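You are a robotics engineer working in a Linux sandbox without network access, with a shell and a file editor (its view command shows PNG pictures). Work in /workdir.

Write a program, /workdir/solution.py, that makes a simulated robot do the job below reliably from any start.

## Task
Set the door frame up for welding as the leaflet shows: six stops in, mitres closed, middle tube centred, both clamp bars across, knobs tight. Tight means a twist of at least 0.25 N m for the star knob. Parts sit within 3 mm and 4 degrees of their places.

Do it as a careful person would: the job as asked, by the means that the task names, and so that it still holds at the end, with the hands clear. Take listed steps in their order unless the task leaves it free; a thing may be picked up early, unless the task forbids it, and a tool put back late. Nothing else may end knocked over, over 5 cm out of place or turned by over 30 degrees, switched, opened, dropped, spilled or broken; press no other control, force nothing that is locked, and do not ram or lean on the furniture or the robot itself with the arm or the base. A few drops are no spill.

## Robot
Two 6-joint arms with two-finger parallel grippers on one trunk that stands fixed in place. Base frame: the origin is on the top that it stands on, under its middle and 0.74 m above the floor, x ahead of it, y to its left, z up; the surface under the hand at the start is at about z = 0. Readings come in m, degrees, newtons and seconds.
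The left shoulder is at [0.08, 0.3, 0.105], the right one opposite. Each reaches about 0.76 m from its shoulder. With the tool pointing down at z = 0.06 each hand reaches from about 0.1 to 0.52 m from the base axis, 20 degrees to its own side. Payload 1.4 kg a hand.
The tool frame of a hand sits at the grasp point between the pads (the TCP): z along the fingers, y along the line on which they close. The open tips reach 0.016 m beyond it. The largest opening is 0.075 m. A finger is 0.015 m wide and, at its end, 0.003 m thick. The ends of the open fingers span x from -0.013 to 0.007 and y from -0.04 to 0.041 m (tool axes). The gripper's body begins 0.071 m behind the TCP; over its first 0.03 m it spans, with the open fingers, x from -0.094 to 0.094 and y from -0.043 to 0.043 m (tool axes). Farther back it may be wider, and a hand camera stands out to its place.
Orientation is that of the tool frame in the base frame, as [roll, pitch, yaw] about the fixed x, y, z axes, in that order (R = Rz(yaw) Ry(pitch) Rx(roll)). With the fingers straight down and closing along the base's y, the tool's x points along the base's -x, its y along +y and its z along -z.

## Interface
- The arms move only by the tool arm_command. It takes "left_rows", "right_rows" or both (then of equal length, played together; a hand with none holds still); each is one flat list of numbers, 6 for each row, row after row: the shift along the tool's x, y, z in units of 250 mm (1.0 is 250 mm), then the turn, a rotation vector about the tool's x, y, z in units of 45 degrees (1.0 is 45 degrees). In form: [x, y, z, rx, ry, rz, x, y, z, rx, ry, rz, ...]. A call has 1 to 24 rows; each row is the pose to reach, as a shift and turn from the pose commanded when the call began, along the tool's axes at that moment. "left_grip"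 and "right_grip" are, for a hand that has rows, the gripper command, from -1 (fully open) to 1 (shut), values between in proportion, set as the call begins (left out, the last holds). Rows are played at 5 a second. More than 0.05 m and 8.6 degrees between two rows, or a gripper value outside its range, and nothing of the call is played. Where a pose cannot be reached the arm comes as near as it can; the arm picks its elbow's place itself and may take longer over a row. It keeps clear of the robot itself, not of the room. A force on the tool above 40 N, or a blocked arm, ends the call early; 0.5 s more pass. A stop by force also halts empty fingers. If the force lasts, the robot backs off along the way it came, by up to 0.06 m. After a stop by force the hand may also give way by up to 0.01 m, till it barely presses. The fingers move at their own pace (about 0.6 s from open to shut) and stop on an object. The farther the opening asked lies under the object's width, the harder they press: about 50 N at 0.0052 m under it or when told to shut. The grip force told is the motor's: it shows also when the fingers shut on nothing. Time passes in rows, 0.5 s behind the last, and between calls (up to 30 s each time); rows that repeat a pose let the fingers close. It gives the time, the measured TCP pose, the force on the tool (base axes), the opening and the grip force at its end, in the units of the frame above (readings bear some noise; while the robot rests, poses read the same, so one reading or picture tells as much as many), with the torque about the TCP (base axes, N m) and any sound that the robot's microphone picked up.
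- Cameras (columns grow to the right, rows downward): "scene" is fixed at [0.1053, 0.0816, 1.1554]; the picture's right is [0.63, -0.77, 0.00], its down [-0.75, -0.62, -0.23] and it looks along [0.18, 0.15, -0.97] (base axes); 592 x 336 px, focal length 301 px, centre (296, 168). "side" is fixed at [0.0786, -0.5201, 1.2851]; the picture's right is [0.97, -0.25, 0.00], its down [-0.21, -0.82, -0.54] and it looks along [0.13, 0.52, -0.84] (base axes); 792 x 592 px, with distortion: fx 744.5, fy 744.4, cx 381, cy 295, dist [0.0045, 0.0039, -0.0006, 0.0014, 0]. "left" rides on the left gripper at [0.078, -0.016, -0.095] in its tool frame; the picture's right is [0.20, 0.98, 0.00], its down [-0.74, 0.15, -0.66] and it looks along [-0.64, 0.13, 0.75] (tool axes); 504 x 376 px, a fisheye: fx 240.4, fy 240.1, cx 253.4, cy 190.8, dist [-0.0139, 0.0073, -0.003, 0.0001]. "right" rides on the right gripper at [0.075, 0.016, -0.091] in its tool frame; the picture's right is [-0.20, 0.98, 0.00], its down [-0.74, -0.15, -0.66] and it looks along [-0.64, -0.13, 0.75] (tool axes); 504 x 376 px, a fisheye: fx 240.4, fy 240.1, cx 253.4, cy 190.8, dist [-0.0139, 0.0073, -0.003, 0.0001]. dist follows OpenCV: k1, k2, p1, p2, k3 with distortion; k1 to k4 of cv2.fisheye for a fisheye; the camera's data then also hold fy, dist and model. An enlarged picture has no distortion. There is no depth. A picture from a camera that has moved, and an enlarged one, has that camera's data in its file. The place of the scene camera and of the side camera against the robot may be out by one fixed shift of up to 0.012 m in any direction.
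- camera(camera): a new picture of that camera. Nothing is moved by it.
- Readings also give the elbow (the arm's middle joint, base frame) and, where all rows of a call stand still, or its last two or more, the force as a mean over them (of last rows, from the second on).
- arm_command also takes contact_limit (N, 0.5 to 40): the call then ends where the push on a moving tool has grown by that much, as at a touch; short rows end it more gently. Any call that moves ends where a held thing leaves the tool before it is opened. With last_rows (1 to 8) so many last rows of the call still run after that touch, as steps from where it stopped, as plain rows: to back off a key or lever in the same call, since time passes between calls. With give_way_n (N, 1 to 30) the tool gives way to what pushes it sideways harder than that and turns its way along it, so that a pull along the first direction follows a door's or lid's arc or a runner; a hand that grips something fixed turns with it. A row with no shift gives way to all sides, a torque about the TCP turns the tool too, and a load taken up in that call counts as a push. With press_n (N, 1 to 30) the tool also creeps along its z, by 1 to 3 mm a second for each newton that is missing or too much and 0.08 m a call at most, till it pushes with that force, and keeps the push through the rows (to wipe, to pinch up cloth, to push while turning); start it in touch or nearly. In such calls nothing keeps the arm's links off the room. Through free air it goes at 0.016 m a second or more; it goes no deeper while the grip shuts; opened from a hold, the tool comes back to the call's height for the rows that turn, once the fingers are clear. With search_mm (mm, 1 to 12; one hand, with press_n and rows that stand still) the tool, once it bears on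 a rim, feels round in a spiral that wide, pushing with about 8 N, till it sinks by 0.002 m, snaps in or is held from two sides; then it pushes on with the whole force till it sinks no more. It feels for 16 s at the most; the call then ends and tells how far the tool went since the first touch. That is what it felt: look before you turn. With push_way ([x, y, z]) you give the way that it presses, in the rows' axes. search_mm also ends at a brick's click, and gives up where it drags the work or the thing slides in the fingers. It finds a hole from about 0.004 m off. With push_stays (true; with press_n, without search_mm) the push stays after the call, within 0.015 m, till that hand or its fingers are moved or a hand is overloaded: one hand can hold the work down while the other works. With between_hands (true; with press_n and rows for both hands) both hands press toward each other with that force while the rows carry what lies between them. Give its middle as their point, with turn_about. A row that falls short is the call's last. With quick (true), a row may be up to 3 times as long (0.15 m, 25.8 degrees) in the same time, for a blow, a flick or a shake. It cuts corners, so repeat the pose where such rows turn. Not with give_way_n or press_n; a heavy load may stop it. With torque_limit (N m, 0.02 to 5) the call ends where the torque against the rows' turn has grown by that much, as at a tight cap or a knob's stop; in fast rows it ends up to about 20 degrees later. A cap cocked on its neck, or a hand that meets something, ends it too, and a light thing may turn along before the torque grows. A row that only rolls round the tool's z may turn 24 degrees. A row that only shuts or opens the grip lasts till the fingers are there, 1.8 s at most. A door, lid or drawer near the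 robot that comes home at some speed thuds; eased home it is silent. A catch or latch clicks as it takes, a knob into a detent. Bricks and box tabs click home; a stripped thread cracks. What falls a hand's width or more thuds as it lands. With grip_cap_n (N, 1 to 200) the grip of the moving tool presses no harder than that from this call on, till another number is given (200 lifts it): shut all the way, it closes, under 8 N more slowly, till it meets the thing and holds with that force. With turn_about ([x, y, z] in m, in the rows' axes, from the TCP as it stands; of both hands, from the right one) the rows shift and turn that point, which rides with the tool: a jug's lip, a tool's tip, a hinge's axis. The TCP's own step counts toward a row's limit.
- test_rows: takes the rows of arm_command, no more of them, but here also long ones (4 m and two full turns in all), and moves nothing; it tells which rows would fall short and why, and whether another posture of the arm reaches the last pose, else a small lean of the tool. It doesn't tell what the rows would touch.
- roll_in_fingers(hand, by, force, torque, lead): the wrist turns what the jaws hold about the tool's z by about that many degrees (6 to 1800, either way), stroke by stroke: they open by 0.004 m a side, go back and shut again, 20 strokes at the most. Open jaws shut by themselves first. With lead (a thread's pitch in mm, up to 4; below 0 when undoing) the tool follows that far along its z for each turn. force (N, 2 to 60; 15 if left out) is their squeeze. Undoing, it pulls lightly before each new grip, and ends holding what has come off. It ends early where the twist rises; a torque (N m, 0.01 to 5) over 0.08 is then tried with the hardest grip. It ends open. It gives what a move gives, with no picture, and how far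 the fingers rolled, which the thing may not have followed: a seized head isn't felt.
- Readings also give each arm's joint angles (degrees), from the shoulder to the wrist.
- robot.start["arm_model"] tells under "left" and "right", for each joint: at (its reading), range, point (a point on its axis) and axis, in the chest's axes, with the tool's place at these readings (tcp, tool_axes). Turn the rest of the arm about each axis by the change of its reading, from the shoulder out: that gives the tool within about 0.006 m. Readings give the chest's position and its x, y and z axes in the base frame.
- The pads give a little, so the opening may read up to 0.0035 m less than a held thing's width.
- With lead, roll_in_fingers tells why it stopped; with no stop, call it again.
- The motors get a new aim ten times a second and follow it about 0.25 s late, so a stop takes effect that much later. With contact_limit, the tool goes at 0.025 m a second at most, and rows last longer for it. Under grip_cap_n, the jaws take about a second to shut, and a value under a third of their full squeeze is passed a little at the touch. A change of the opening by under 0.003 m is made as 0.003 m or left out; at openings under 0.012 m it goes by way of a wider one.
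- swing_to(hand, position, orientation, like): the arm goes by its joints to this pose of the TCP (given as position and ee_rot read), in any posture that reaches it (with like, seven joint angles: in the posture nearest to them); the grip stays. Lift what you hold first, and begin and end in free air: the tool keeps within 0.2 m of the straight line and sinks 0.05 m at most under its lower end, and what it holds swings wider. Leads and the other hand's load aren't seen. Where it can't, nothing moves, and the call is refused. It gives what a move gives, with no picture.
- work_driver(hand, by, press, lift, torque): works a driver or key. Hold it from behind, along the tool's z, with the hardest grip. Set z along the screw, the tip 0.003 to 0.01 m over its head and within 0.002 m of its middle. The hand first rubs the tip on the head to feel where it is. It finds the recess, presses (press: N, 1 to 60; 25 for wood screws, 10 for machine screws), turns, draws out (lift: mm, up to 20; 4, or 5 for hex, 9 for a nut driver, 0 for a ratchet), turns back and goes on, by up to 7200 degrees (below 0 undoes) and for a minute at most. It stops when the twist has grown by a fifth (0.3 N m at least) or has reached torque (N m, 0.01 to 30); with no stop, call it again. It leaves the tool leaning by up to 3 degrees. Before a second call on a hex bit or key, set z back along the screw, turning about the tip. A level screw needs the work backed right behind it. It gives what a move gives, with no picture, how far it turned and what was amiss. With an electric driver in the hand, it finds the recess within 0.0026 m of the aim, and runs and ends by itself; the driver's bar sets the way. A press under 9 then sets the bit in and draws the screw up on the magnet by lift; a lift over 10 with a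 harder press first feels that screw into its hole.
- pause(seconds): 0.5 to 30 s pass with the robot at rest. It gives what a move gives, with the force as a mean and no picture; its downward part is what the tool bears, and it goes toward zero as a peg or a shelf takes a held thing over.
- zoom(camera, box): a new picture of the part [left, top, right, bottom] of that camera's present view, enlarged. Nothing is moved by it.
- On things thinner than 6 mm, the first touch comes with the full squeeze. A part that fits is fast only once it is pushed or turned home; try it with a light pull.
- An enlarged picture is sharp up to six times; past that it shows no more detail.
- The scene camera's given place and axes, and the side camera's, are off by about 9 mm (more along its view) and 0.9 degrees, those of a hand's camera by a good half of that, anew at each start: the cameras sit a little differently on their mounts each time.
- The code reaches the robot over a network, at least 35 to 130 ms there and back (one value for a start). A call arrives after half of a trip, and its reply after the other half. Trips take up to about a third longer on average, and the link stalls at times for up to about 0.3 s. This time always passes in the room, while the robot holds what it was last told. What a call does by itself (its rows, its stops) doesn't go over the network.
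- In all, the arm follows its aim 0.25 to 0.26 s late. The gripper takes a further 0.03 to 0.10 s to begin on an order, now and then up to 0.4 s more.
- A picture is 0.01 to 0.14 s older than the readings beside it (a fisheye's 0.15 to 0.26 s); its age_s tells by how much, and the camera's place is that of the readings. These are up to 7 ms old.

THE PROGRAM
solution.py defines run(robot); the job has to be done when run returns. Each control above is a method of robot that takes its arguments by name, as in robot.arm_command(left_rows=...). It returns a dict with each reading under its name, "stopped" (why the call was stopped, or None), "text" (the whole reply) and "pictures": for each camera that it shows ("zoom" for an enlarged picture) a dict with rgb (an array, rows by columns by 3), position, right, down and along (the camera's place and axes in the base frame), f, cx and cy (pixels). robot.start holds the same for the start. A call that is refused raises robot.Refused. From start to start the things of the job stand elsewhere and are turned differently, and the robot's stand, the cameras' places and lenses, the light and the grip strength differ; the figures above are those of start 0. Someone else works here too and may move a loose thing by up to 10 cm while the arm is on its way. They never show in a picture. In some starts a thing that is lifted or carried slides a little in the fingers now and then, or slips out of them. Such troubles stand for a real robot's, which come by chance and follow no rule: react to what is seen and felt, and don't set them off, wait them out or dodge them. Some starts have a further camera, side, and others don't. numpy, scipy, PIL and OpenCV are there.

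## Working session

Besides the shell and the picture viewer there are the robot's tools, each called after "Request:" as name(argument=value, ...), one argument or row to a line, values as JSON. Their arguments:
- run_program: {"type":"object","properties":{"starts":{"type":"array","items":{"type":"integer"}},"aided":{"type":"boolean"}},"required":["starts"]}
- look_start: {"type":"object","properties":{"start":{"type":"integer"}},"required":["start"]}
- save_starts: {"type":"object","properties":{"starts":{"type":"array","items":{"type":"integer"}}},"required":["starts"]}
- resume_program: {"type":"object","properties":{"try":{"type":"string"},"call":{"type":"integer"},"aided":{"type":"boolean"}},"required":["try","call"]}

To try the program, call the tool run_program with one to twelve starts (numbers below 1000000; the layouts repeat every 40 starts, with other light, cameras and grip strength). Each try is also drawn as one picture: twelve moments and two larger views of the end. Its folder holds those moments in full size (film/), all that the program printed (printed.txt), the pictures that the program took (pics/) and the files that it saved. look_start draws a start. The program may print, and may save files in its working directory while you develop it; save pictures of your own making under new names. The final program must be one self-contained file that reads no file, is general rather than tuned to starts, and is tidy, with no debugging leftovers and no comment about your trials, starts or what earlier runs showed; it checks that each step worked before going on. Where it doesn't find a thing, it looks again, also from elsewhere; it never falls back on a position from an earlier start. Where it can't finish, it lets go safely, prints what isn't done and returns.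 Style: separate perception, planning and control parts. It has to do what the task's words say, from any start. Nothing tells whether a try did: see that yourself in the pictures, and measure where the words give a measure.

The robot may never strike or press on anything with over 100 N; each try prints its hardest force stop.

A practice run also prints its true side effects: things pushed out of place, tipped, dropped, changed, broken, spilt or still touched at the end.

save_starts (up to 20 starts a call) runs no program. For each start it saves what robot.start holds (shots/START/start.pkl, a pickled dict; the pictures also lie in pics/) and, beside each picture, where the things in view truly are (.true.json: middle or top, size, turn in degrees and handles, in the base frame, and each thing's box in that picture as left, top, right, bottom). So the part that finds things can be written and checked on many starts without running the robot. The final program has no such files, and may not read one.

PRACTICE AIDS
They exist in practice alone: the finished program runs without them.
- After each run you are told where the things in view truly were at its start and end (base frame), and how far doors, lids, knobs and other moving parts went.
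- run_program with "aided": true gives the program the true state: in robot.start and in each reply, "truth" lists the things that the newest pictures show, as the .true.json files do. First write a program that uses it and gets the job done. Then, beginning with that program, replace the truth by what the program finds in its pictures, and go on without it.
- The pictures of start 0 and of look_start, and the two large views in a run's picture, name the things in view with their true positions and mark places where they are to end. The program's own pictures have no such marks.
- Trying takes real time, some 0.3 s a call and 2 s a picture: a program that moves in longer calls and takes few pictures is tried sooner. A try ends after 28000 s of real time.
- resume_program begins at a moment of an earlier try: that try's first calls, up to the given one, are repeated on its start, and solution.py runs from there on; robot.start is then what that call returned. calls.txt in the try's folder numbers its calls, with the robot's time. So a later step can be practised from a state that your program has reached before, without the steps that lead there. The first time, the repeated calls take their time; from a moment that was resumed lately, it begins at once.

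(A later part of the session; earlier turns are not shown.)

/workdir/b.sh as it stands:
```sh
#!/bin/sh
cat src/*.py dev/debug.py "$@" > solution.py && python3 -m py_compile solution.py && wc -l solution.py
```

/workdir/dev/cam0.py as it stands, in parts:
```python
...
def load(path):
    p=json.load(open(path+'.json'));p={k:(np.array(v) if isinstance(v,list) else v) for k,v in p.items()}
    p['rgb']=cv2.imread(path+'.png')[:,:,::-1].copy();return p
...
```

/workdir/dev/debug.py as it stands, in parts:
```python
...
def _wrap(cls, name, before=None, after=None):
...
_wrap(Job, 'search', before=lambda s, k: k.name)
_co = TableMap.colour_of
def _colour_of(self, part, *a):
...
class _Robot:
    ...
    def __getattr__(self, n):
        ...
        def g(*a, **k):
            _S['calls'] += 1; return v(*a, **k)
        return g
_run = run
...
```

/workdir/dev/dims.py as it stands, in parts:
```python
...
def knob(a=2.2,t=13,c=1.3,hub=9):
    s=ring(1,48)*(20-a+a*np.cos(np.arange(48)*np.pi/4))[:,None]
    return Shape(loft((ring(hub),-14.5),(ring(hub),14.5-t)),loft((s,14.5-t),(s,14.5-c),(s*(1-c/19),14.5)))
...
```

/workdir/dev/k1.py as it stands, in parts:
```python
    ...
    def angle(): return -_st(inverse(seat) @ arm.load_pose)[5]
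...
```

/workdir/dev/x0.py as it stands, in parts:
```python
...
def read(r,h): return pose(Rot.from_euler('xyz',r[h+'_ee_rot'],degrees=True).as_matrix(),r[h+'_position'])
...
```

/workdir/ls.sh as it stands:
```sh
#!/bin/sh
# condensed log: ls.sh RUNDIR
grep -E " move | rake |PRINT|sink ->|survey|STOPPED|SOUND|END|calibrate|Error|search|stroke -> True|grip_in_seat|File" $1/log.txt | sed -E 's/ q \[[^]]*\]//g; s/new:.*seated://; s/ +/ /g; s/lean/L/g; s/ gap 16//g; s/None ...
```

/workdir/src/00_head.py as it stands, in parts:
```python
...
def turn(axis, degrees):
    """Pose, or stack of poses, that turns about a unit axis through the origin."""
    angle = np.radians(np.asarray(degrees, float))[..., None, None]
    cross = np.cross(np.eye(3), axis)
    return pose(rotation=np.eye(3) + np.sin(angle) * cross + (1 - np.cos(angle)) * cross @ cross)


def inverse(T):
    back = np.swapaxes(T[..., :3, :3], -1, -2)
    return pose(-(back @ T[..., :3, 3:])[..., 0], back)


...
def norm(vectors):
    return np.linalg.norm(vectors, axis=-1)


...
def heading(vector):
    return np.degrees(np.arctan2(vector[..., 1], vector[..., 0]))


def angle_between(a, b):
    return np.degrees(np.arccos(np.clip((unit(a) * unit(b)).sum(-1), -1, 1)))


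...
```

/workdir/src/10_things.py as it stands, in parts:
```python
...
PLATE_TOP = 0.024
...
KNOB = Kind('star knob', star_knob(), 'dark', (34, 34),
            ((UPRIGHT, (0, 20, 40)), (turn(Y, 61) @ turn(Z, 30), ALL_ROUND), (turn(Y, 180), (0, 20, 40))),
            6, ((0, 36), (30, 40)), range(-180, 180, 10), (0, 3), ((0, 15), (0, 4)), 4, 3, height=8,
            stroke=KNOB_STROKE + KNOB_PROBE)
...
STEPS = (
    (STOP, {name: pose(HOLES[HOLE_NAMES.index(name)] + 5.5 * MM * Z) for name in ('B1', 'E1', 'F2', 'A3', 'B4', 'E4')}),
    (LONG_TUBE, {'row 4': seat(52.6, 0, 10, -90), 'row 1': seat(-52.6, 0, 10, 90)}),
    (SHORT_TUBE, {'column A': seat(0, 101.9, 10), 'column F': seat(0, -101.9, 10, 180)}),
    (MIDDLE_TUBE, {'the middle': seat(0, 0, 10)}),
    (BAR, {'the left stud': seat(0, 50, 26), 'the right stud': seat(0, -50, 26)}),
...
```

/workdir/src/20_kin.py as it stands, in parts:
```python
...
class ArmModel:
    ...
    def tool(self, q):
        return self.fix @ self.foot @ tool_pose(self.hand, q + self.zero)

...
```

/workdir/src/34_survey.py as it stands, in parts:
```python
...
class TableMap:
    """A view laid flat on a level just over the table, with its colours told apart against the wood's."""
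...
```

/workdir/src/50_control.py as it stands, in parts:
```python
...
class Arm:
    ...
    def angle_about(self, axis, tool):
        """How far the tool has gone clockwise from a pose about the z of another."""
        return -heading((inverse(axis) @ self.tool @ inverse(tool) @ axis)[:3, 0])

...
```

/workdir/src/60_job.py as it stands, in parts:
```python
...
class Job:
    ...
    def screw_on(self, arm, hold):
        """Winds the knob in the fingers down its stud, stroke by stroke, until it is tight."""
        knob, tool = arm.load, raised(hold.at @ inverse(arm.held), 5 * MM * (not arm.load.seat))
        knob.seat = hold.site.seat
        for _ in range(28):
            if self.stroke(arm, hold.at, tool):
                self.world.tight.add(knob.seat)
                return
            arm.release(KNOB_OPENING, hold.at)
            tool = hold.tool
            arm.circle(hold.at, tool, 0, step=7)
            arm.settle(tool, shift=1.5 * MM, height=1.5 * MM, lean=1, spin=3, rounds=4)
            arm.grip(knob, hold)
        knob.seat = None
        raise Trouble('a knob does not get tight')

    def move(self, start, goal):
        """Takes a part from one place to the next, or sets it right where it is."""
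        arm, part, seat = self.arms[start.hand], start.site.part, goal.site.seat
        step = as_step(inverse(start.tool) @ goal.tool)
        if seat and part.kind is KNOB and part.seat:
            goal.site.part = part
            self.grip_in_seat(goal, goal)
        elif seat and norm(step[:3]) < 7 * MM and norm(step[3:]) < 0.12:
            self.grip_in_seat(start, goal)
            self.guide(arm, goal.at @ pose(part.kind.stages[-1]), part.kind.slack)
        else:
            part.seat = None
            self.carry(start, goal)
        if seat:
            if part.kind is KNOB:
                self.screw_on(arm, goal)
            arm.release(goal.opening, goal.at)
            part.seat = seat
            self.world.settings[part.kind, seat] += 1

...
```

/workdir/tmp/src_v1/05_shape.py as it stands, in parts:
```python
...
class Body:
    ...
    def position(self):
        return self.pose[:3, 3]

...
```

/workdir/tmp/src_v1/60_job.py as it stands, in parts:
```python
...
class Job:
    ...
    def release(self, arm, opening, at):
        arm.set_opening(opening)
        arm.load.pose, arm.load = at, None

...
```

View /workdir/runs/024_start6/film.png

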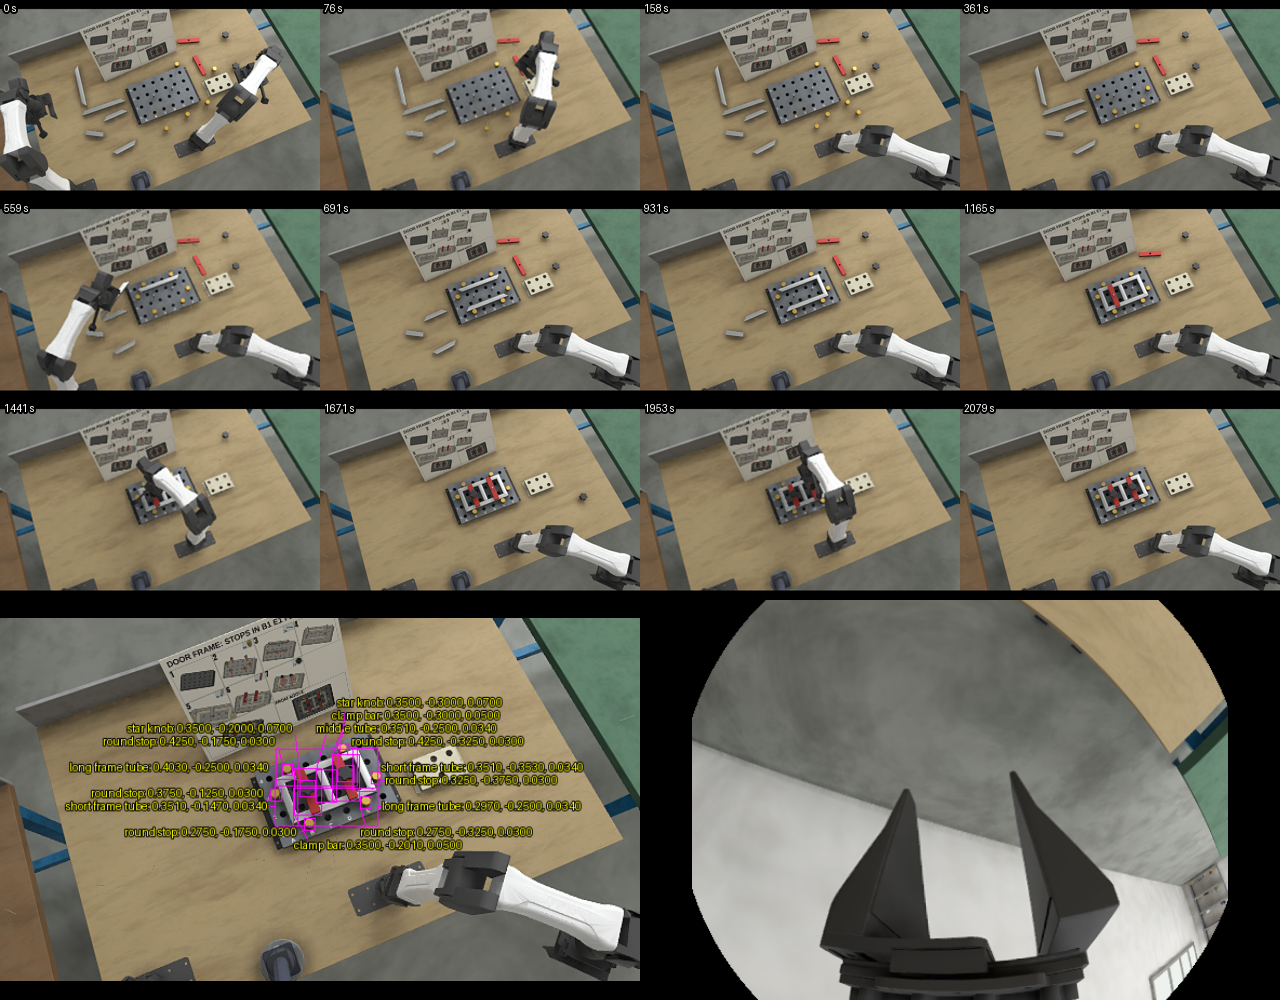

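```bash
cd /workdir && ./ls.sh runs/024_start6 150 | grep -v "survey -> n=15 *$"; grep "seats" runs/024_start6/log.txt | tail -12 | cut -c1-200; grep stroke runs/024_start6/log.txt | awk '{printf "%s/%s ", $7,$9}'
```

```text
 56 38 calibrate left 10 0.45 [ 0.64 0.84 0.12 -1.68 -0.7 -2.19] [-10.78 21.53 2.47]
 113 65 calibrate right 10 0.48 [-0.9 -0.23 0.05 1.05 0.23 2.99] [-8.76 19.05 -3.61]
 120 108 move right stop  [ 169. -180. 21.] L 0 ==> right stop B1 at [ 265. -158. 30.] L 0
 148 112 PRINT Looking again: a stop is not where it was seen.
 158 131 move right stop  [ 209. -420. 20.] L 0 ==> right stop B1 at [ 265. -158. 30.] L 0
 208 164 sink -> True
 219 183 move right stop  [ 142. -446. 20.] L 0 ==> right stop E1 at [ 263. -308. 30.] L 0
 260 211 sink -> True
 270 230 move right stop  [ 357. -532. 21.] L 0 ==> right stop F2 at [ 312. -358. 30.] L 0
 302 249 sink -> True
 313 268 move right stop  [ 192. -302. 21.] L 0 ==> right stop A3 at [ 365. -109. 30.] L 0
 349 292 sink -> True
 361 311 move right stop  [ 456. -362. 20.] L 5 ==> right stop B4 at [ 415. -160. 30.] L 5
 393 331 sink -> True
 406 350 move right stop  [ 158. -230. 21.] L 5 ==> right stop E4 at [ 412. -310. 30.] L 5
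 446 379 sink -> True
 459 398 move right long tube  [393. 66. 10.] L 10 ==> right long tube row 4 at [ 391. -235. 34.] L 10
 519 440 sink -> True
 530 459 survey -> n=15 lon(52.4 -0.3 -0.2|0.6)
 530 459 move left long tube  [544. 140. 10.] L 30 ==> left long tube row 1 at [ 286. -233. 34.] L 30
 638 540 sink -> True
 655 560 survey -> n=15 lon(52.4 -0.3 -0.2|0.6) lon(-51.5 0.7 0.3|1.8)
 655 560 move right long tube  [ 287. -232. 34.] L 0 ==> right long tube row 1 at [ 286. -233. 34.] L 0
 655 560 grip_in_seat 
 691 594 survey -> n=15 lon(52.4 -0.3 -0.2|0.6) lon(-52.3 0.1 -0.1|0.4)
 691 594 move right short tube  [161. 39. 10.] L 0 ==> right short tube column F at [ 337. -336. 34.] L 0
 739 628 sink -> False
 758 647 sink -> False
 772 660 sink -> False
 789 677 sink -> False
 877 756 sink -> True
 888 775 survey -> n=15 lon(52.5 -0.1 -0.1|0.4) lon(-52.4 0.0 -0.1|0.4) sho(0.0 -103.4 -0.2|1.6)
 888 775 move right short tube  [ 337. -337. 34.] L 0 ==> right short tube column F at [ 337. -336. 34.] L 0
 888 775 grip_in_seat 
 930 820 survey -> n=15 lon(52.9 0.4 0.2|0.8) lon(-52.3 -0.0 -0.1|0.4) sho(-0.3 -101.7 0.4|0.6)
 930 820 move right short tube  [331. 26. 10.] L 10 ==> right short tube column A at [ 340. -132. 34.] L 10
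 980 858 sink -> True
 991 877 survey -> n=15 lon(52.9 -0.2 0.2|0.7) lon(-52.3 -0.3 -0.0|0.4) sho(-0.5 102.6 0.0|0.9) sho(-0.3 -101.7 0.4|0.6)
 991 877 move right middle tube  [281. 149. 10.] L 10 ==> right middle tube the middle at [ 339. -234. 34.] L 10
 1034 904 sink -> False
 1049 918 sink -> False
 1072 942 sink -> True
 1083 961 survey -> n=15 lon(53.4 0.3 -0.0|0.9) lon(-52.3 -0.0 -0.0|0.4) sho(0.4 102.9 -0.5|1.5) sho(0.5 -102.5 0.5|1.0) mid(0.6 0.5 -0.4|1.0)
 1083 961 move right clamp bar  [ 415. -479. 6.] L 0 ==> right clamp bar the left stud at [ 339. -184. 50.] L 0
 1121 987 sink -> True
 1132 1006 survey -> n=15 lon(53.4 0.0 -0.0|0.8) lon(-52.3 -0.1 -0.1|0.4) sho(0.4 102.9 -0.5|1.4) sho(0.5 -102.5 0.4|1.1) mid(0.6 0.4 -0.5|0.9) cla(0.
 1132 1006 rake right clamp bar [ 592. -494. 17.] [ 497. -462. 17.]
 1165 1034 survey -> n=15 lon(53.4 0.1 -0.0|0.8) lon(-52.2 -0.1 -0.1|0.5) sho(0.4 102.9 -0.5|1.4) sho(0.5 -102.5 0.4|1.1) mid(0.6 0.4 -0.5|0.9) cla(0.
 1165 1034 move right clamp bar  [ 496. -460. 6.] L 0 ==> right clamp bar the right stud at [ 338. -284. 50.] L 0
 1220 1073 sink -> True
 1230 1092 survey -> n=15 lon(53.3 0.1 -0.0|0.8) lon(-52.2 -0.1 -0.0|0.4) sho(0.5 102.9 -0.4|1.4) sho(0.6 -102.5 0.4|1.1) mid(0.6 0.4 -0.4|0.9) cla(0.
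 1230 1092 move right star knob  [ 332. -649. 14.] L 10 ==> right star knob the left stud at [ 339. -184. 71.] L 10
 1266 1114 sink -> True
 1611 1242 STOPPED stopped in row 9 (right hand): the torque grew by the amount asked; the commanded pose is now the measured one
 1612 1243 stroke -> True angle 73 twist 0.88 w 35.0
 1624 1262 survey -> n=15 lon(53.3 0.1 -0.0|0.8) lon(-52.2 -0.1 -0.0|0.5) sho(0.4 102.9 -0.5|1.5) sho(0.6 -102.5 0.4|1.1) mid(0.6 0.4 -0.4|0.9) cla(0.
 1624 1262 move right star knob  [ 520. -685. 14.] L 40 ==> right star knob  [ 120. -700. 14.] L 40
 1671 1302 survey -> n=15 lon(53.3 0.0 -0.0|0.8) lon(-52.2 -0.1 -0.0|0.4) sho(0.4 102.9 -0.5|1.5) sho(0.6 -102.5 0.4|1.1) mid(0.6 0.4 -0.4|0.9) cla(0.
 1671 1302 move right star knob  [ 128. -698. 14.] L 0 ==> right star knob the right stud at [ 338. -284. 71.] L 0
 1709 1324 sink -> True
 1728 1331 STOPPED stopped in row 5 (right hand): the torque grew by the amount asked; the commanded pose is now the measured one
 1750 1339 STOPPED stopped in row 5 (right hand): the torque grew by the amount asked; the commanded pose is now the measured one
 1758 1342 STOPPED stopped in row 9 (right hand): the torque grew by the amount asked; the commanded pose is now the measured one
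 1825 1369 STOPPED stopped in row 17 (right hand): the torque grew by the amount asked; the commanded pose is now the measured one
 1855 1382 STOPPED stopped in row 5 (right hand): the torque grew by the amount asked; the commanded pose is now the measured one
 2065 1453 STOPPED stopped in row 17 (right hand): the torque grew by the amount asked; the commanded pose is now the measured one
 2067 1454 stroke -> True angle 45 twist 0.65 w 37.5
 2077 1473 survey -> n=15 lon(53.3 0.0 -0.0|0.8) lon(-52.2 -0.1 -0.0|0.4) sho(0.4 102.9 -0.5|1.4) sho(0.5 -102.5 0.5|1.1) mid(0.6 0.4 -0.4|0.9) cla(0.
 2077 1473 PRINT The door frame is set up.
 2077 1473 END real 851 cpu 81
  655  560   seats s82/100 s82/100 s81/100 s78/100 s72/100 s75/100 l74/100 l83/100
  691  594   seats s81/100 s82/100 s83/100 s77/100 s73/100 s75/100 l74/100 l82/100
  888  775   seats s81/100 s82/100 s74/100 s77/100 s72/100 s75/100 l74/100 l83/100 s72/100
  930  820   seats s82/100 s84/100 s77/100 s78/100 s73/100 s75/100 l69/100 l83/100 s63/100
  991  877   seats s81/100 s81/100 s76/100 s73/100 s73/100 s75/100 l75/100 l80/100 s69/100 s63/100
 1083  961   seats s82/100 s82/100 s73/100 s72/100 s73/100 s75/100 l75/100 l80/100 s71/100 s70/100 m82/100
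 1132 1006   seats s88/100 s83/100 s78/100 s76/100 s77/100 s75/100 l74/100 l79/100 s71/100 s69/100 m82/100 c73/100
 1165 1034   seats s86/100 s82/100 s76/100 s75/100 s76/100 s75/100 l74/100 l80/100 s70/100 s69/100 m82/100 c74/100 c17/0
 1230 1092   seats s89/100 s83/100 s74/100 s75/100 s76/100 s74/100 l73/100 l78/100 s74/100 s71/100 m80/100 c73/100 c82/100
 1624 1262   seats s87/100 s82/100 s74/100 s77/100 s75/100 s74/100 l73/100 l78/100 s70/100 s73/100 m80/100 c72/100 c81/100 s69/100
 1671 1302   seats s88/100 s84/100 s73/100 s78/100 s74/100 s73/100 l73/100 l78/100 s70/100 s71/100 m80/100 c73/100 c81/100 s70/100
 2077 1473   seats s88/100 s83/100 s78/100 s77/100 s73/100 s74/100 l73/100 l78/100 s72/100 s71/100 m80/100 c75/100 c80/100 s72/100 s14/89
119/0.07 119/0.08 119/0.06 119/0.08 119/0.06 119/0.06 119/0.10 119/0.08 119/0.09 119/0.13 119/0.09 120/0.12 119/0.07 119/0.08 119/0.06 119/0.06 120/0.08 119/0.12 73/0.88 120/0.10 117/0.08 118/0.13 118/0.11 118/0.11 116/0.08 117/0.08 117/0.14 117/0.09 117/0.11 117/0.10 117/0.07 117/0.07 116/0.08 116/0.09 116/0.10 117/0.09 116/0.09 45/0.65 
```

```bash
cd /workdir && awk '$2>=605 && $2<=760' runs/024_start6/log.txt | sed -E 's/ +/ /g; s/plate share/P/; s/move_to -> err/mv/' | cut -c1-100 | head -120
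```

```text
 716 606 fit#53 short tube share 0.70 moved [-0.4 0.4 -0.5 -0.2 -0.2 0.4]
 716 607 fit#54 P 0.70 moved [-1.9 -0.2 -1.6 -0.9 0.4 0.1]
 716 607 sink 
 718 608 mv [ 0.6 -2.1 -1.3 0.1 0. -0.5] F [-0.4, -1.2, 1.7]
 725 615 fit#55 P 0.76 moved [ 0.1 -0.7 0.7 0.2 -0.1 0.1]
 731 621 fit#56 P 0.74 moved [ 0.3 0.1 0.2 0. -0. -0. ]
 731 621 settle -> True err [-0.3 0. 0.2 -0.3 -0.5 0.2] F [2.1, -0.6, -0.4]
 732 622 mv [ 0.6 -0.2 -0.6 -0.2 0. 0.1] F [0.0, -0.5, 0.4]
 736 626 fit#57 P 0.77 moved [-0.2 0. -0.1 0.1 -0. 0. ]
 736 626 settle -> True err [ 0.3 0.4 0.1 -0.2 -0.5 0.1] F [1.9, 0.0, -1.4]
 737 627 mv [ 0.3 0.3 4.1 -0.2 -0.5 0.2] F [-1.0, -0.1, 6.2]
 739 628 mv [ 0.4 0.3 10.7 -0.2 -0.5 0.2] F [0.5, -0.4, 11.0]
 739 628 sink -> False
 741 629 mv [ 0.3 -0.3 -0.6 -0.1 -0.2 -0.3] F [0.1, -0.3, -3.3]
 741 630 fit#58 short tube share 0.71 moved [-0. 0. -0. -0.1 -0.1 -0.1]
 741 631 fit#59 P 0.71 moved [-0. -0.2 -0. -0.4 0.1 -0.2]
 741 631 sink 
 743 632 mv [ 1.3 -0.3 -1.1 -0. -0.1 0. ] F [0.7, 0.4, 0.7]
 744 634 fit#60 P 0.76 moved [-0.1 0.2 -0. 0.2 -0.1 0.2]
 744 634 settle -> True err [-0.4 -0.3 0.3 -0.2 -0. -0. ] F [2.8, -1.0, -0.2]
 746 635 mv [ 0.2 0.1 -0.5 -0.1 0. 0.1] F [0.9, -0.1, 0.6]
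 746 636 fit#61 P 0.77 moved [ 0.9 0.1 -0.2 0. -0.1 0. ]
 753 643 fit#62 P 0.76 moved [-0.6 -0.1 0.4 -0. 0.1 0. ]
 755 645 fit#63 P 0.76 moved [-0. 0. -0.4 0. 0. -0. ]
 755 645 settle -> True err [-0.1 0.2 -0.4 -0.1 -0.4 0.1] F [2.2, -0.6, -0.8]
 756 646 mv [ 0.7 -0. 4.7 -0.1 -0.4 0.1] F [-0.7, 0.2, 6.7]
 758 647 mv [ 0.8 0.1 11.2 -0. -0.4 0.1] F [-0.4, -0.3, 11.4]
 758 647 sink -> False
 760 648 mv [ 0.9 -0.3 -0.4 -0. -0.3 -0.4] F [-0.3, -0.2, -2.8]
 760 649 fit#64 short tube share 0.71 moved [ 0. -0. -0.1 -0.1 -0.1 -0.1]
 760 650 fit#65 P 0.73 moved [-0.3 0.3 0.3 -0.3 0.1 -0.1]
 760 650 sink 
 762 651 mv [-0.1 -0.7 -1.2 0. 0.2 0.2] F [0.2, 0.1, 0.3]
 763 653 fit#66 P 0.76 moved [ 0.9 0. -0. 0.3 -0.2 0.1]
 765 655 fit#67 P 0.76 moved [ 0.1 -0. -0. 0. -0. 0. ]
 765 655 settle -> True err [-0.4 0. -0.1 -0.3 -0.3 -0.2] F [2.2, -0.4, -1.9]
 766 656 mv [ 0.4 -0.3 -0.3 -0.2 0.2 0. ] F [0.4, -0.2, 1.0]
 766 657 fit#68 P 0.77 moved [-0.1 -0.3 -0.2 -0. 0. 0. ]
 766 657 settle -> True err [ 0.5 -0. -0.2 -0.2 0.2 0. ] F [0.4, -0.2, 1.0]
 768 658 mv [ 1.1 -0.1 4.5 -0.2 -0. 0. ] F [0.9, -0.5, 7.5]
 770 659 mv [ 0.2 0.2 8.6 -0.1 0. 0.2] F [1.8, -0.4, 10.6]
 772 660 mv [-0.2 -0.5 13.3 -0.2 -0.3 -0.2] F [0.3, -0.5, 13.3]
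 772 660 sink -> False
 773 661 mv [-0.6 -0.2 -0.4 -0.1 -0.1 -0.4] F [0.1, 0.2, -2.2]
 773 662 fit#69 short tube share 0.70 moved [ 0.4 -0. -0.1 -0.2 -5.1 -0.3]
 773 663 fit#70 P 0.71 moved [-0.7 0.4 -0.1 -0.3 0.2 -0.2]
 773 663 sink 
 776 664 mv [-0.2 -2.1 -0.6 0. -0.1 -0.5] F [-4.2, -0.7, -1.5]
 779 668 fit#71 P 0.77 moved [-0.2 -0.7 0.8 0.3 0. 0.1]
 781 670 fit#72 P 0.77 moved [-0.5 0.1 0.1 0. 0.1 0. ]
 781 670 settle -> True err [ 0.2 0.2 0.3 -0. 0.4 0.1] F [0.4, 0.2, -2.0]
 782 671 mv [ 1.6 0.1 0.3 -0.1 -0.2 0.2] F [3.5, -1.2, 0.0]
 786 675 fit#73 P 0.75 moved [ 0. 0.2 -0.3 0. 0.1 0.1]
 786 675 settle -> True err [ 0.1 -0.1 -0.2 -0.2 -0.3 0.2] F [2.7, 0.6, 0.3]
 788 676 mv [ 1.6 0.2 4.2 -0.2 -0.4 -0.1] F [0.1, -0.3, 5.8]
 789 677 mv [ 1.8 -0.1 10.7 -0.1 -0.4 0.2] F [2.1, 0.3, 12.4]
 789 677 sink -> False
 791 678 mv [ 0.7 -0.2 -1. -0.1 -0.2 -0.3] F [0.0, 0.0, -2.8]
 791 679 fit#74 short tube share 0.68 moved [ 0.1 -0. -0.2 -0. -0.1 0. ]
 791 680 fit#75 P 0.67 moved [ 0.1 0.4 -0.2 -0.2 -0. -0.1]
 791 680 sink 
 794 681 mv [ 0.8 0.6 -1. -0. -0.3 0.1] F [0.1, 0.6, -0.2]
 810 696 fit#76 P 0.76 moved [ 0.4 -0.5 0.1 0.2 -0.1 0.1]
 816 701 settle -> False err [-0.6 0.3 -0.1 -0.3 -0.3 0.3] F [2.7, -0.9, -1.0]
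 818 702 mv [ 0.2 0.7 -1.3 -0. -0.1 0.2] F [0.4, -0.8, 1.1]
 828 712 fit#77 P 0.75 moved [-0.1 0.1 -0. 0. -0. 0. ]
 828 712 settle -> True err [-0.4 -0.3 -0.1 -0.2 -0.5 -0.2] F [1.1, 1.4, -0.1]
 830 713 mv [-0.7 0.5 -0.5 0.2 0.1 0.1] F [0.6, -0.3, 0.5]
 836 719 fit#78 P 0.75 moved [ 0.3 -0.4 -0.2 -0. 0. -0. ]
 853 733 settle -> False err [-0.5 0.5 0.2 -0. -0.4 0. ] F [2.9, 0.5, -1.0]
 854 734 mv [-0.5 0.5 -2.2 0.1 0.2 0. ] F [0.5, 1.3, 0.5]
 858 738 fit#79 P 0.74 moved [ 0.2 -0.1 -0.2 -0. -0.1 -0. ]
 872 751 fit#80 P 0.74 moved [ 0.3 -0.1 0.2 0. -0. -0. ]
 876 754 settle -> False err [-0.4 0.6 -0.3 -0.1 -0.3 0.2] F [1.3, 0.4, -0.4]
 877 755 mv [-0.5 -0. -0.8 -0. 0. -0. ] F [1.1, 0.5, 2.4]
 877 756 fit#81 P 0.67 moved [-0.5 0.2 -0.3 0.1 0.1 -0. ]
 877 756 settle -> True err [ 0.1 -0.2 -0.4 -0.1 -0. 0. ] F [1.1, 0.5, 2.4]
 877 756 sink -> True
 879 757 set_opening -> 36.0 w 36.1
```

```bash
cd /workdir && python3 - <<'EOF'
p='dev/debug.py'; s=open(p).read()
s=s.replace('''            _S['calls'] += 1; return v(*a, **k)
''','''            _S['calls'] += 1; r = v(*a, **k)
            if r.get('pictures'): _S['truth'] = r.get('truth'); _S['pic'] = r['pictures']
            return r
''')
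s=s.replace("_co = TableMap.colour_of",'''_TN = dict(zip((k for k, _ in STEPS), ('round stop', 'long frame tube', 'short frame tube', 'middle tube', 'clamp bar', 'star knob')))
def _versus(job, part, T):
    if not _S.get('truth'): return ''
    P = job.world.plate; true_plate = np.r_[(P.position[:2] / .05).round() * .05, PLATE_TOP]; L = inverse(P.pose) @ T
    c = [(norm(t['centre'] - true_plate - L[:3, 3]), t) for t in _S['truth'] if t['name'] == _TN[part.kind]]
    if not c: return ''
    t = min(c, key=lambda e: e[0])[1]; d = t['centre'] - true_plate - L[:3, 3]
    return d * 1e3, (t['yaw'] - heading(L[:3, 0]) + 45) % 90 - 45, L
def _guided(job, r, arm, at, slack):
    v = _versus(job, arm.load, arm.load_pose)
    if not v: return ''
    Rt = (inverse(job.world.plate.pose) @ arm.tool)[:3, :3]
    return 'TRUTH %s %s true-believed %s yaw %.1f tool %s at %s lean %d' % (arm.hand, arm.load.kind.name.replace(' ', '_'), v[0].round(1), v[1], (v[0] @ Rt).round(1), (v[2][:3, 3] * 1e3).round(1), angle_between(arm.tool[:3, 2], -Z))
_wrap(Job, 'guide', after=_guided)
_co = TableMap.colour_of''')
open(p,'w').write(s)
p='src/60_job.py'; s=open(p).read()
s=s.replace('''            if part.kind is KNOB:
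                self.screw_on(arm, goal)
            arm.release(goal.opening, goal.at)
''','''            turned = self.screw_on(arm, goal) if part.kind is KNOB else 0
            arm.release(goal.opening, goal.at @ turn(Z, -turned))
''').replace('''                self.world.tight.add(knob.seat)
                return
''','''                self.world.tight.add(knob.seat)
                return arm.angle_about(hold.at, tool)
''').replace("until it is tight.\"\"\"\n        knob,","until it is tight. Returns the last stroke's angle.\"\"\"\n        knob,")
open(p,'w').write(s)
EOF
./b.sh
```

```text
2163 solution.py
```

Request:
run_program(
  starts=[10,14,27,35],
  aided=true,
)

```text
start 10: the program ran to its end; ended at 2398 s after 1666 calls; force stops 0; side effects: none; picture: runs/025_start10/film.png
truly, at the start (base frame, m): round stop middle [0.131, -0.066, 0.021], turned -51.0 degrees; round stop middle [0.136, 0.215, 0.021], turned 13.0 degrees; round stop middle [0.081, 0.157, 0.021], turned 99.0 degrees; round stop middle [0.215, -0.045, 0.021], turned 5.0 degrees; round stop middle [0.264, -0.152, 0.012], turned 1.0 degrees; round stop middle [0.555, -0.117, 0.021], turned 126.0 degrees; long frame tube middle [0.565, 0.523, 0.01], turned 147.0 degrees; long frame tube middle [0.398, 0.561, 0.01], turned -91.0 degrees; short frame tube middle [0.334, 0.512, 0.01], turned -85.0 degrees; short frame tube middle [0.139, 0.448, 0.01], turned 102.0 degrees; middle tube middle [0.379, 0.738, 0.01], turned 148.0 degrees; clamp bar middle [0.473, 0.081, 0.006], turned 172.0 degrees; clamp bar middle [0.541, -0.04, 0.006], turned -89.0 degrees; star knob middle [0.271, 0.059, 0.015], turned -14.0 degrees; star knob middle [0.418, -0.122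, 0.015], turned -120.0 degrees; door frame leaflet middle [0.609, 0.225, 0.133], turned -91.0 degrees
truly, at the end (base frame, m): round stop middle [0.275, 0.175, 0.03], turned 99.0 degrees; round stop middle [0.375, 0.375, 0.03], turned 27.0 degrees; round stop middle [0.325, 0.125, 0.03], turned 159.0 degrees; round stop middle [0.275, 0.325, 0.03], turned -39.0 degrees; round stop middle [0.425, 0.175, 0.03], turned 93.0 degrees; round stop middle [0.425, 0.325, 0.03], turned -177.0 degrees; long frame tube middle [0.297, 0.25, 0.034], turned -90.0 degrees; long frame tube middle [0.403, 0.25, 0.034], turned 90.0 degrees; short frame tube middle [0.35, 0.352, 0.034], turned -180.0 degrees; short frame tube middle [0.35, 0.148, 0.034], turned 0.0 degrees; middle tube middle [0.351, 0.25, 0.034], turned 0.0 degrees; clamp bar middle [0.35, 0.3, 0.05], turned -90.0 degrees; clamp bar middle [0.349, 0.2, 0.05], turned -90.0 degrees; star knob middle [0.35, 0.3, 0.07], turned -82.0 degrees; star knob middle [0.35, 0.2, 0.07], turned 129.0 degrees
Looking again: a stop is not where it was seen.
Looking again: a short tube has slid too far in the fingers.
The door frame is set up.

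start 14: the program ran to its end; ended at 2164 s after 1467 calls; force stops 0; side effects: none; picture: runs/025_start14/film.png
truly, at the start (base frame, m): round stop middle [0.133, -0.505, 0.021], turned 157.0 degrees; round stop middle [0.184, -0.418, 0.021], turned 148.0 degrees; round stop middle [0.217, -0.282, 0.021], turned 151.0 degrees; round stop middle [0.122, -0.452, 0.021], turned -152.0 degrees; round stop middle [0.201, -0.516, 0.021], turned -97.0 degrees; round stop middle [0.131, -0.213, 0.021], turned 90.0 degrees; long frame tube middle [0.423, 0.291, 0.01], turned 89.0 degrees; long frame tube middle [0.358, 0.215, 0.01], turned -80.0 degrees; short frame tube middle [0.246, 0.18, 0.01], turned -102.0 degrees; short frame tube middle [0.151, 0.139, 0.01], turned 95.0 degrees; middle tube middle [0.204, 0.311, 0.01], turned 135.0 degrees; clamp bar middle [0.469, 0.006, 0.006], turned -177.0 degrees; clamp bar middle [0.474, -0.32, 0.006], turned -105.0 degrees; star knob middle [0.373, -0.475, 0.015], turned -31.0 degrees; star knob middle [0.483, -0.483, 0.015], turned 101.0 degrees; door frame leaflet middle [0.614, -0.001, 0.133], turned -88.0 degrees
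truly, at the end (base frame, m): round stop middle [0.225, -0.175, 0.03], turned 155.0 degrees; round stop middle [0.225, -0.025, 0.03], turned 148.0 degrees; round stop middle [0.325, 0.025, 0.03], turned -104.0 degrees; round stop middle [0.375, -0.175, 0.03], turned 18.0 degrees; round stop middle [0.275, -0.225, 0.03], turned -144.0 degrees; round stop middle [0.375, -0.025, 0.03], turned -149.0 degrees; long frame tube middle [0.353, -0.1, 0.034], turned 90.0 degrees; long frame tube middle [0.247, -0.1, 0.034], turned -90.0 degrees; short frame tube middle [0.301, 0.002, 0.034], turned -180.0 degrees; short frame tube middle [0.3, -0.202, 0.034], turned 0.0 degrees; middle tube middle [0.3, -0.1, 0.034], turned 0.0 degrees; clamp bar middle [0.3, -0.15, 0.05], turned 90.0 degrees; clamp bar middle [0.3, -0.05, 0.05], turned -89.0 degrees; star knob middle [0.3, -0.15, 0.07], turned 123.0 degrees; star knob middle [0.3, -0.05, 0.07], turned -54.0 degrees
Looking again: a stop is not where it was seen.
Looking again: a stop has slid too far in the fingers.
The door frame is set up.

start 27: the program ran to its end; ended at 1936 s after 1292 calls; force stops 0; side effects: none; picture: runs/025_start27/film.png
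truly, at the start (base frame, m): round stop middle [0.214, -0.156, 0.021], turned -26.0 degrees; round stop middle [0.15, 0.146, 0.021], turned 115.0 degrees; round stop middle [0.147, 0.201, 0.021], turned 166.0 degrees; round stop middle [0.205, 0.231, 0.021], turned -113.0 degrees; round stop middle [0.208, 0.145, 0.021], turned 24.0 degrees; round stop middle [0.189, -0.101, 0.021], turned -130.0 degrees; long frame tube middle [0.53, 0.612, 0.01], turned 128.0 degrees; long frame tube middle [0.391, 0.604, 0.01], turned -86.0 degrees; short frame tube middle [0.286, 0.512, 0.01], turned 102.0 degrees; short frame tube middle [0.17, 0.545, 0.01], turned 54.0 degrees; middle tube middle [0.323, 0.678, 0.01], turned 118.0 degrees; clamp bar middle [0.523, -0.248, 0.006], turned -42.0 degrees; clamp bar middle [0.497, -0.107, 0.006], turned 86.0 degrees; star knob middle [0.112, 0.085, 0.015], turned 33.0 degrees; star knob middle [0.485, 0.153, 0.015], turned -150.0 degrees; door frame leaflet middle [0.645, 0.163, 0.133], turned -90.0 degrees
truly, at the end (base frame, m): round stop middle [0.425, 0.175, 0.03], turned -12.0 degrees; round stop middle [0.275, 0.175, 0.03], turned 115.0 degrees; round stop middle [0.425, 0.325, 0.03], turned -105.0 degrees; round stop middle [0.325, 0.125, 0.03], turned -38.0 degrees; round stop middle [0.375, 0.375, 0.03], turned 24.0 degrees; round stop middle [0.275, 0.325, 0.03], turned 52.0 degrees; long frame tube middle [0.297, 0.249, 0.034], turned -90.0 degrees; long frame tube middle [0.403, 0.25, 0.034], turned 90.0 degrees; short frame tube middle [0.349, 0.353, 0.034], turned -179.0 degrees; short frame tube middle [0.351, 0.147, 0.034], turned -1.0 degrees; middle tube middle [0.349, 0.25, 0.034], turned -180.0 degrees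; clamp bar middle [0.349, 0.3, 0.05], turned -90.0 degrees; clamp bar middle [0.35, 0.201, 0.05], turned 91.0 degrees; star knob middle [0.35, 0.3, 0.07], turned 168.0 degrees; star knob middle [0.35, 0.2, 0.07], turned 151.0 degrees
The door frame is set up.

start 35: the program ran to its end; ended at 633 s after 491 calls; force stops 0; side effects: none; picture: runs/025_start35/film.png
truly, at the start (base frame, m): round stop middle [0.175, -0.125, 0.021], turned -95.0 degrees; round stop middle [0.233, -0.539, 0.021], turned -23.0 degrees; round stop middle [0.159, -0.194, 0.021], turned 88.0 degrees; round stop middle [0.121, -0.472, 0.021], turned 65.0 degrees; round stop middle [0.506, -0.235, 0.012], turned -88.0 degrees; round stop middle [0.29, -0.333, 0.021], turned -33.0 degrees; long frame tube middle [0.502, 0.182, 0.01], turned -134.0 degrees; long frame tube middle [0.39, 0.16, 0.01], turned -90.0 degrees; short frame tube middle [0.31, 0.102, 0.01], turned -68.0 degrees; short frame tube middle [0.15, -0.008, 0.01], turned 26.0 degrees; middle tube middle [0.325, 0.277, 0.01], turned -105.0 degrees; clamp bar middle [0.485, -0.439, 0.006], turned -102.0 degrees; clamp bar middle [0.492, -0.124, 0.006], turned -178.0 degrees; star knob middle [0.538, -0.618, 0.015], turned -145.0 degrees; star knob middle [0.498, -0.292, 0.015], turned -12.0 degrees; door frame leaflet middle [0.659, -0.145, 0.133], turned -83.0 degrees
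truly, at the end (base frame, m): round stop middle [0.175, -0.125, 0.021], turned -95.0 degrees; round stop middle [0.325, -0.275, 0.03], turned -68.0 degrees; round stop middle [0.275, -0.075, 0.03], turned 13.0 degrees; round stop middle [0.121, -0.472, 0.021], turned 65.0 degrees; round stop middle [0.425, -0.225, 0.03], turned -36.0 degrees; round stop middle [0.275, -0.225, 0.03], turned -78.0 degrees; long frame tube middle [0.502, 0.182, 0.01], turned -134.0 degrees; long frame tube middle [0.39, 0.16, 0.01], turned -90.0 degrees; short frame tube middle [0.31, 0.102, 0.01], turned -68.0 degrees; short frame tube middle [0.15, -0.008, 0.01], turned 26.0 degrees; middle tube middle [0.325, 0.277, 0.01], turned -105.0 degrees; clamp bar middle [0.485, -0.439, 0.006], turned -102.0 degrees; clamp bar middle [0.492, -0.124, 0.006], turned -178.0 degrees; star knob middle [0.538, -0.618, 0.015], turned -145.0 degrees; star knob middle [0.498, -0.292, 0.015], turned -12.0 degrees
Looking again: a stop was not found.
Looking again: a stop was not found.
Not done: no stop at A3; no stop at B4; no long tube at row 4; no long tube at row 1; no short tube at column A; no short tube at column F; no middle tube at the middle; no clamp bar at the left stud; no clamp bar at the right stud; no star knob at the left stud; no star knob at the right stud.
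```

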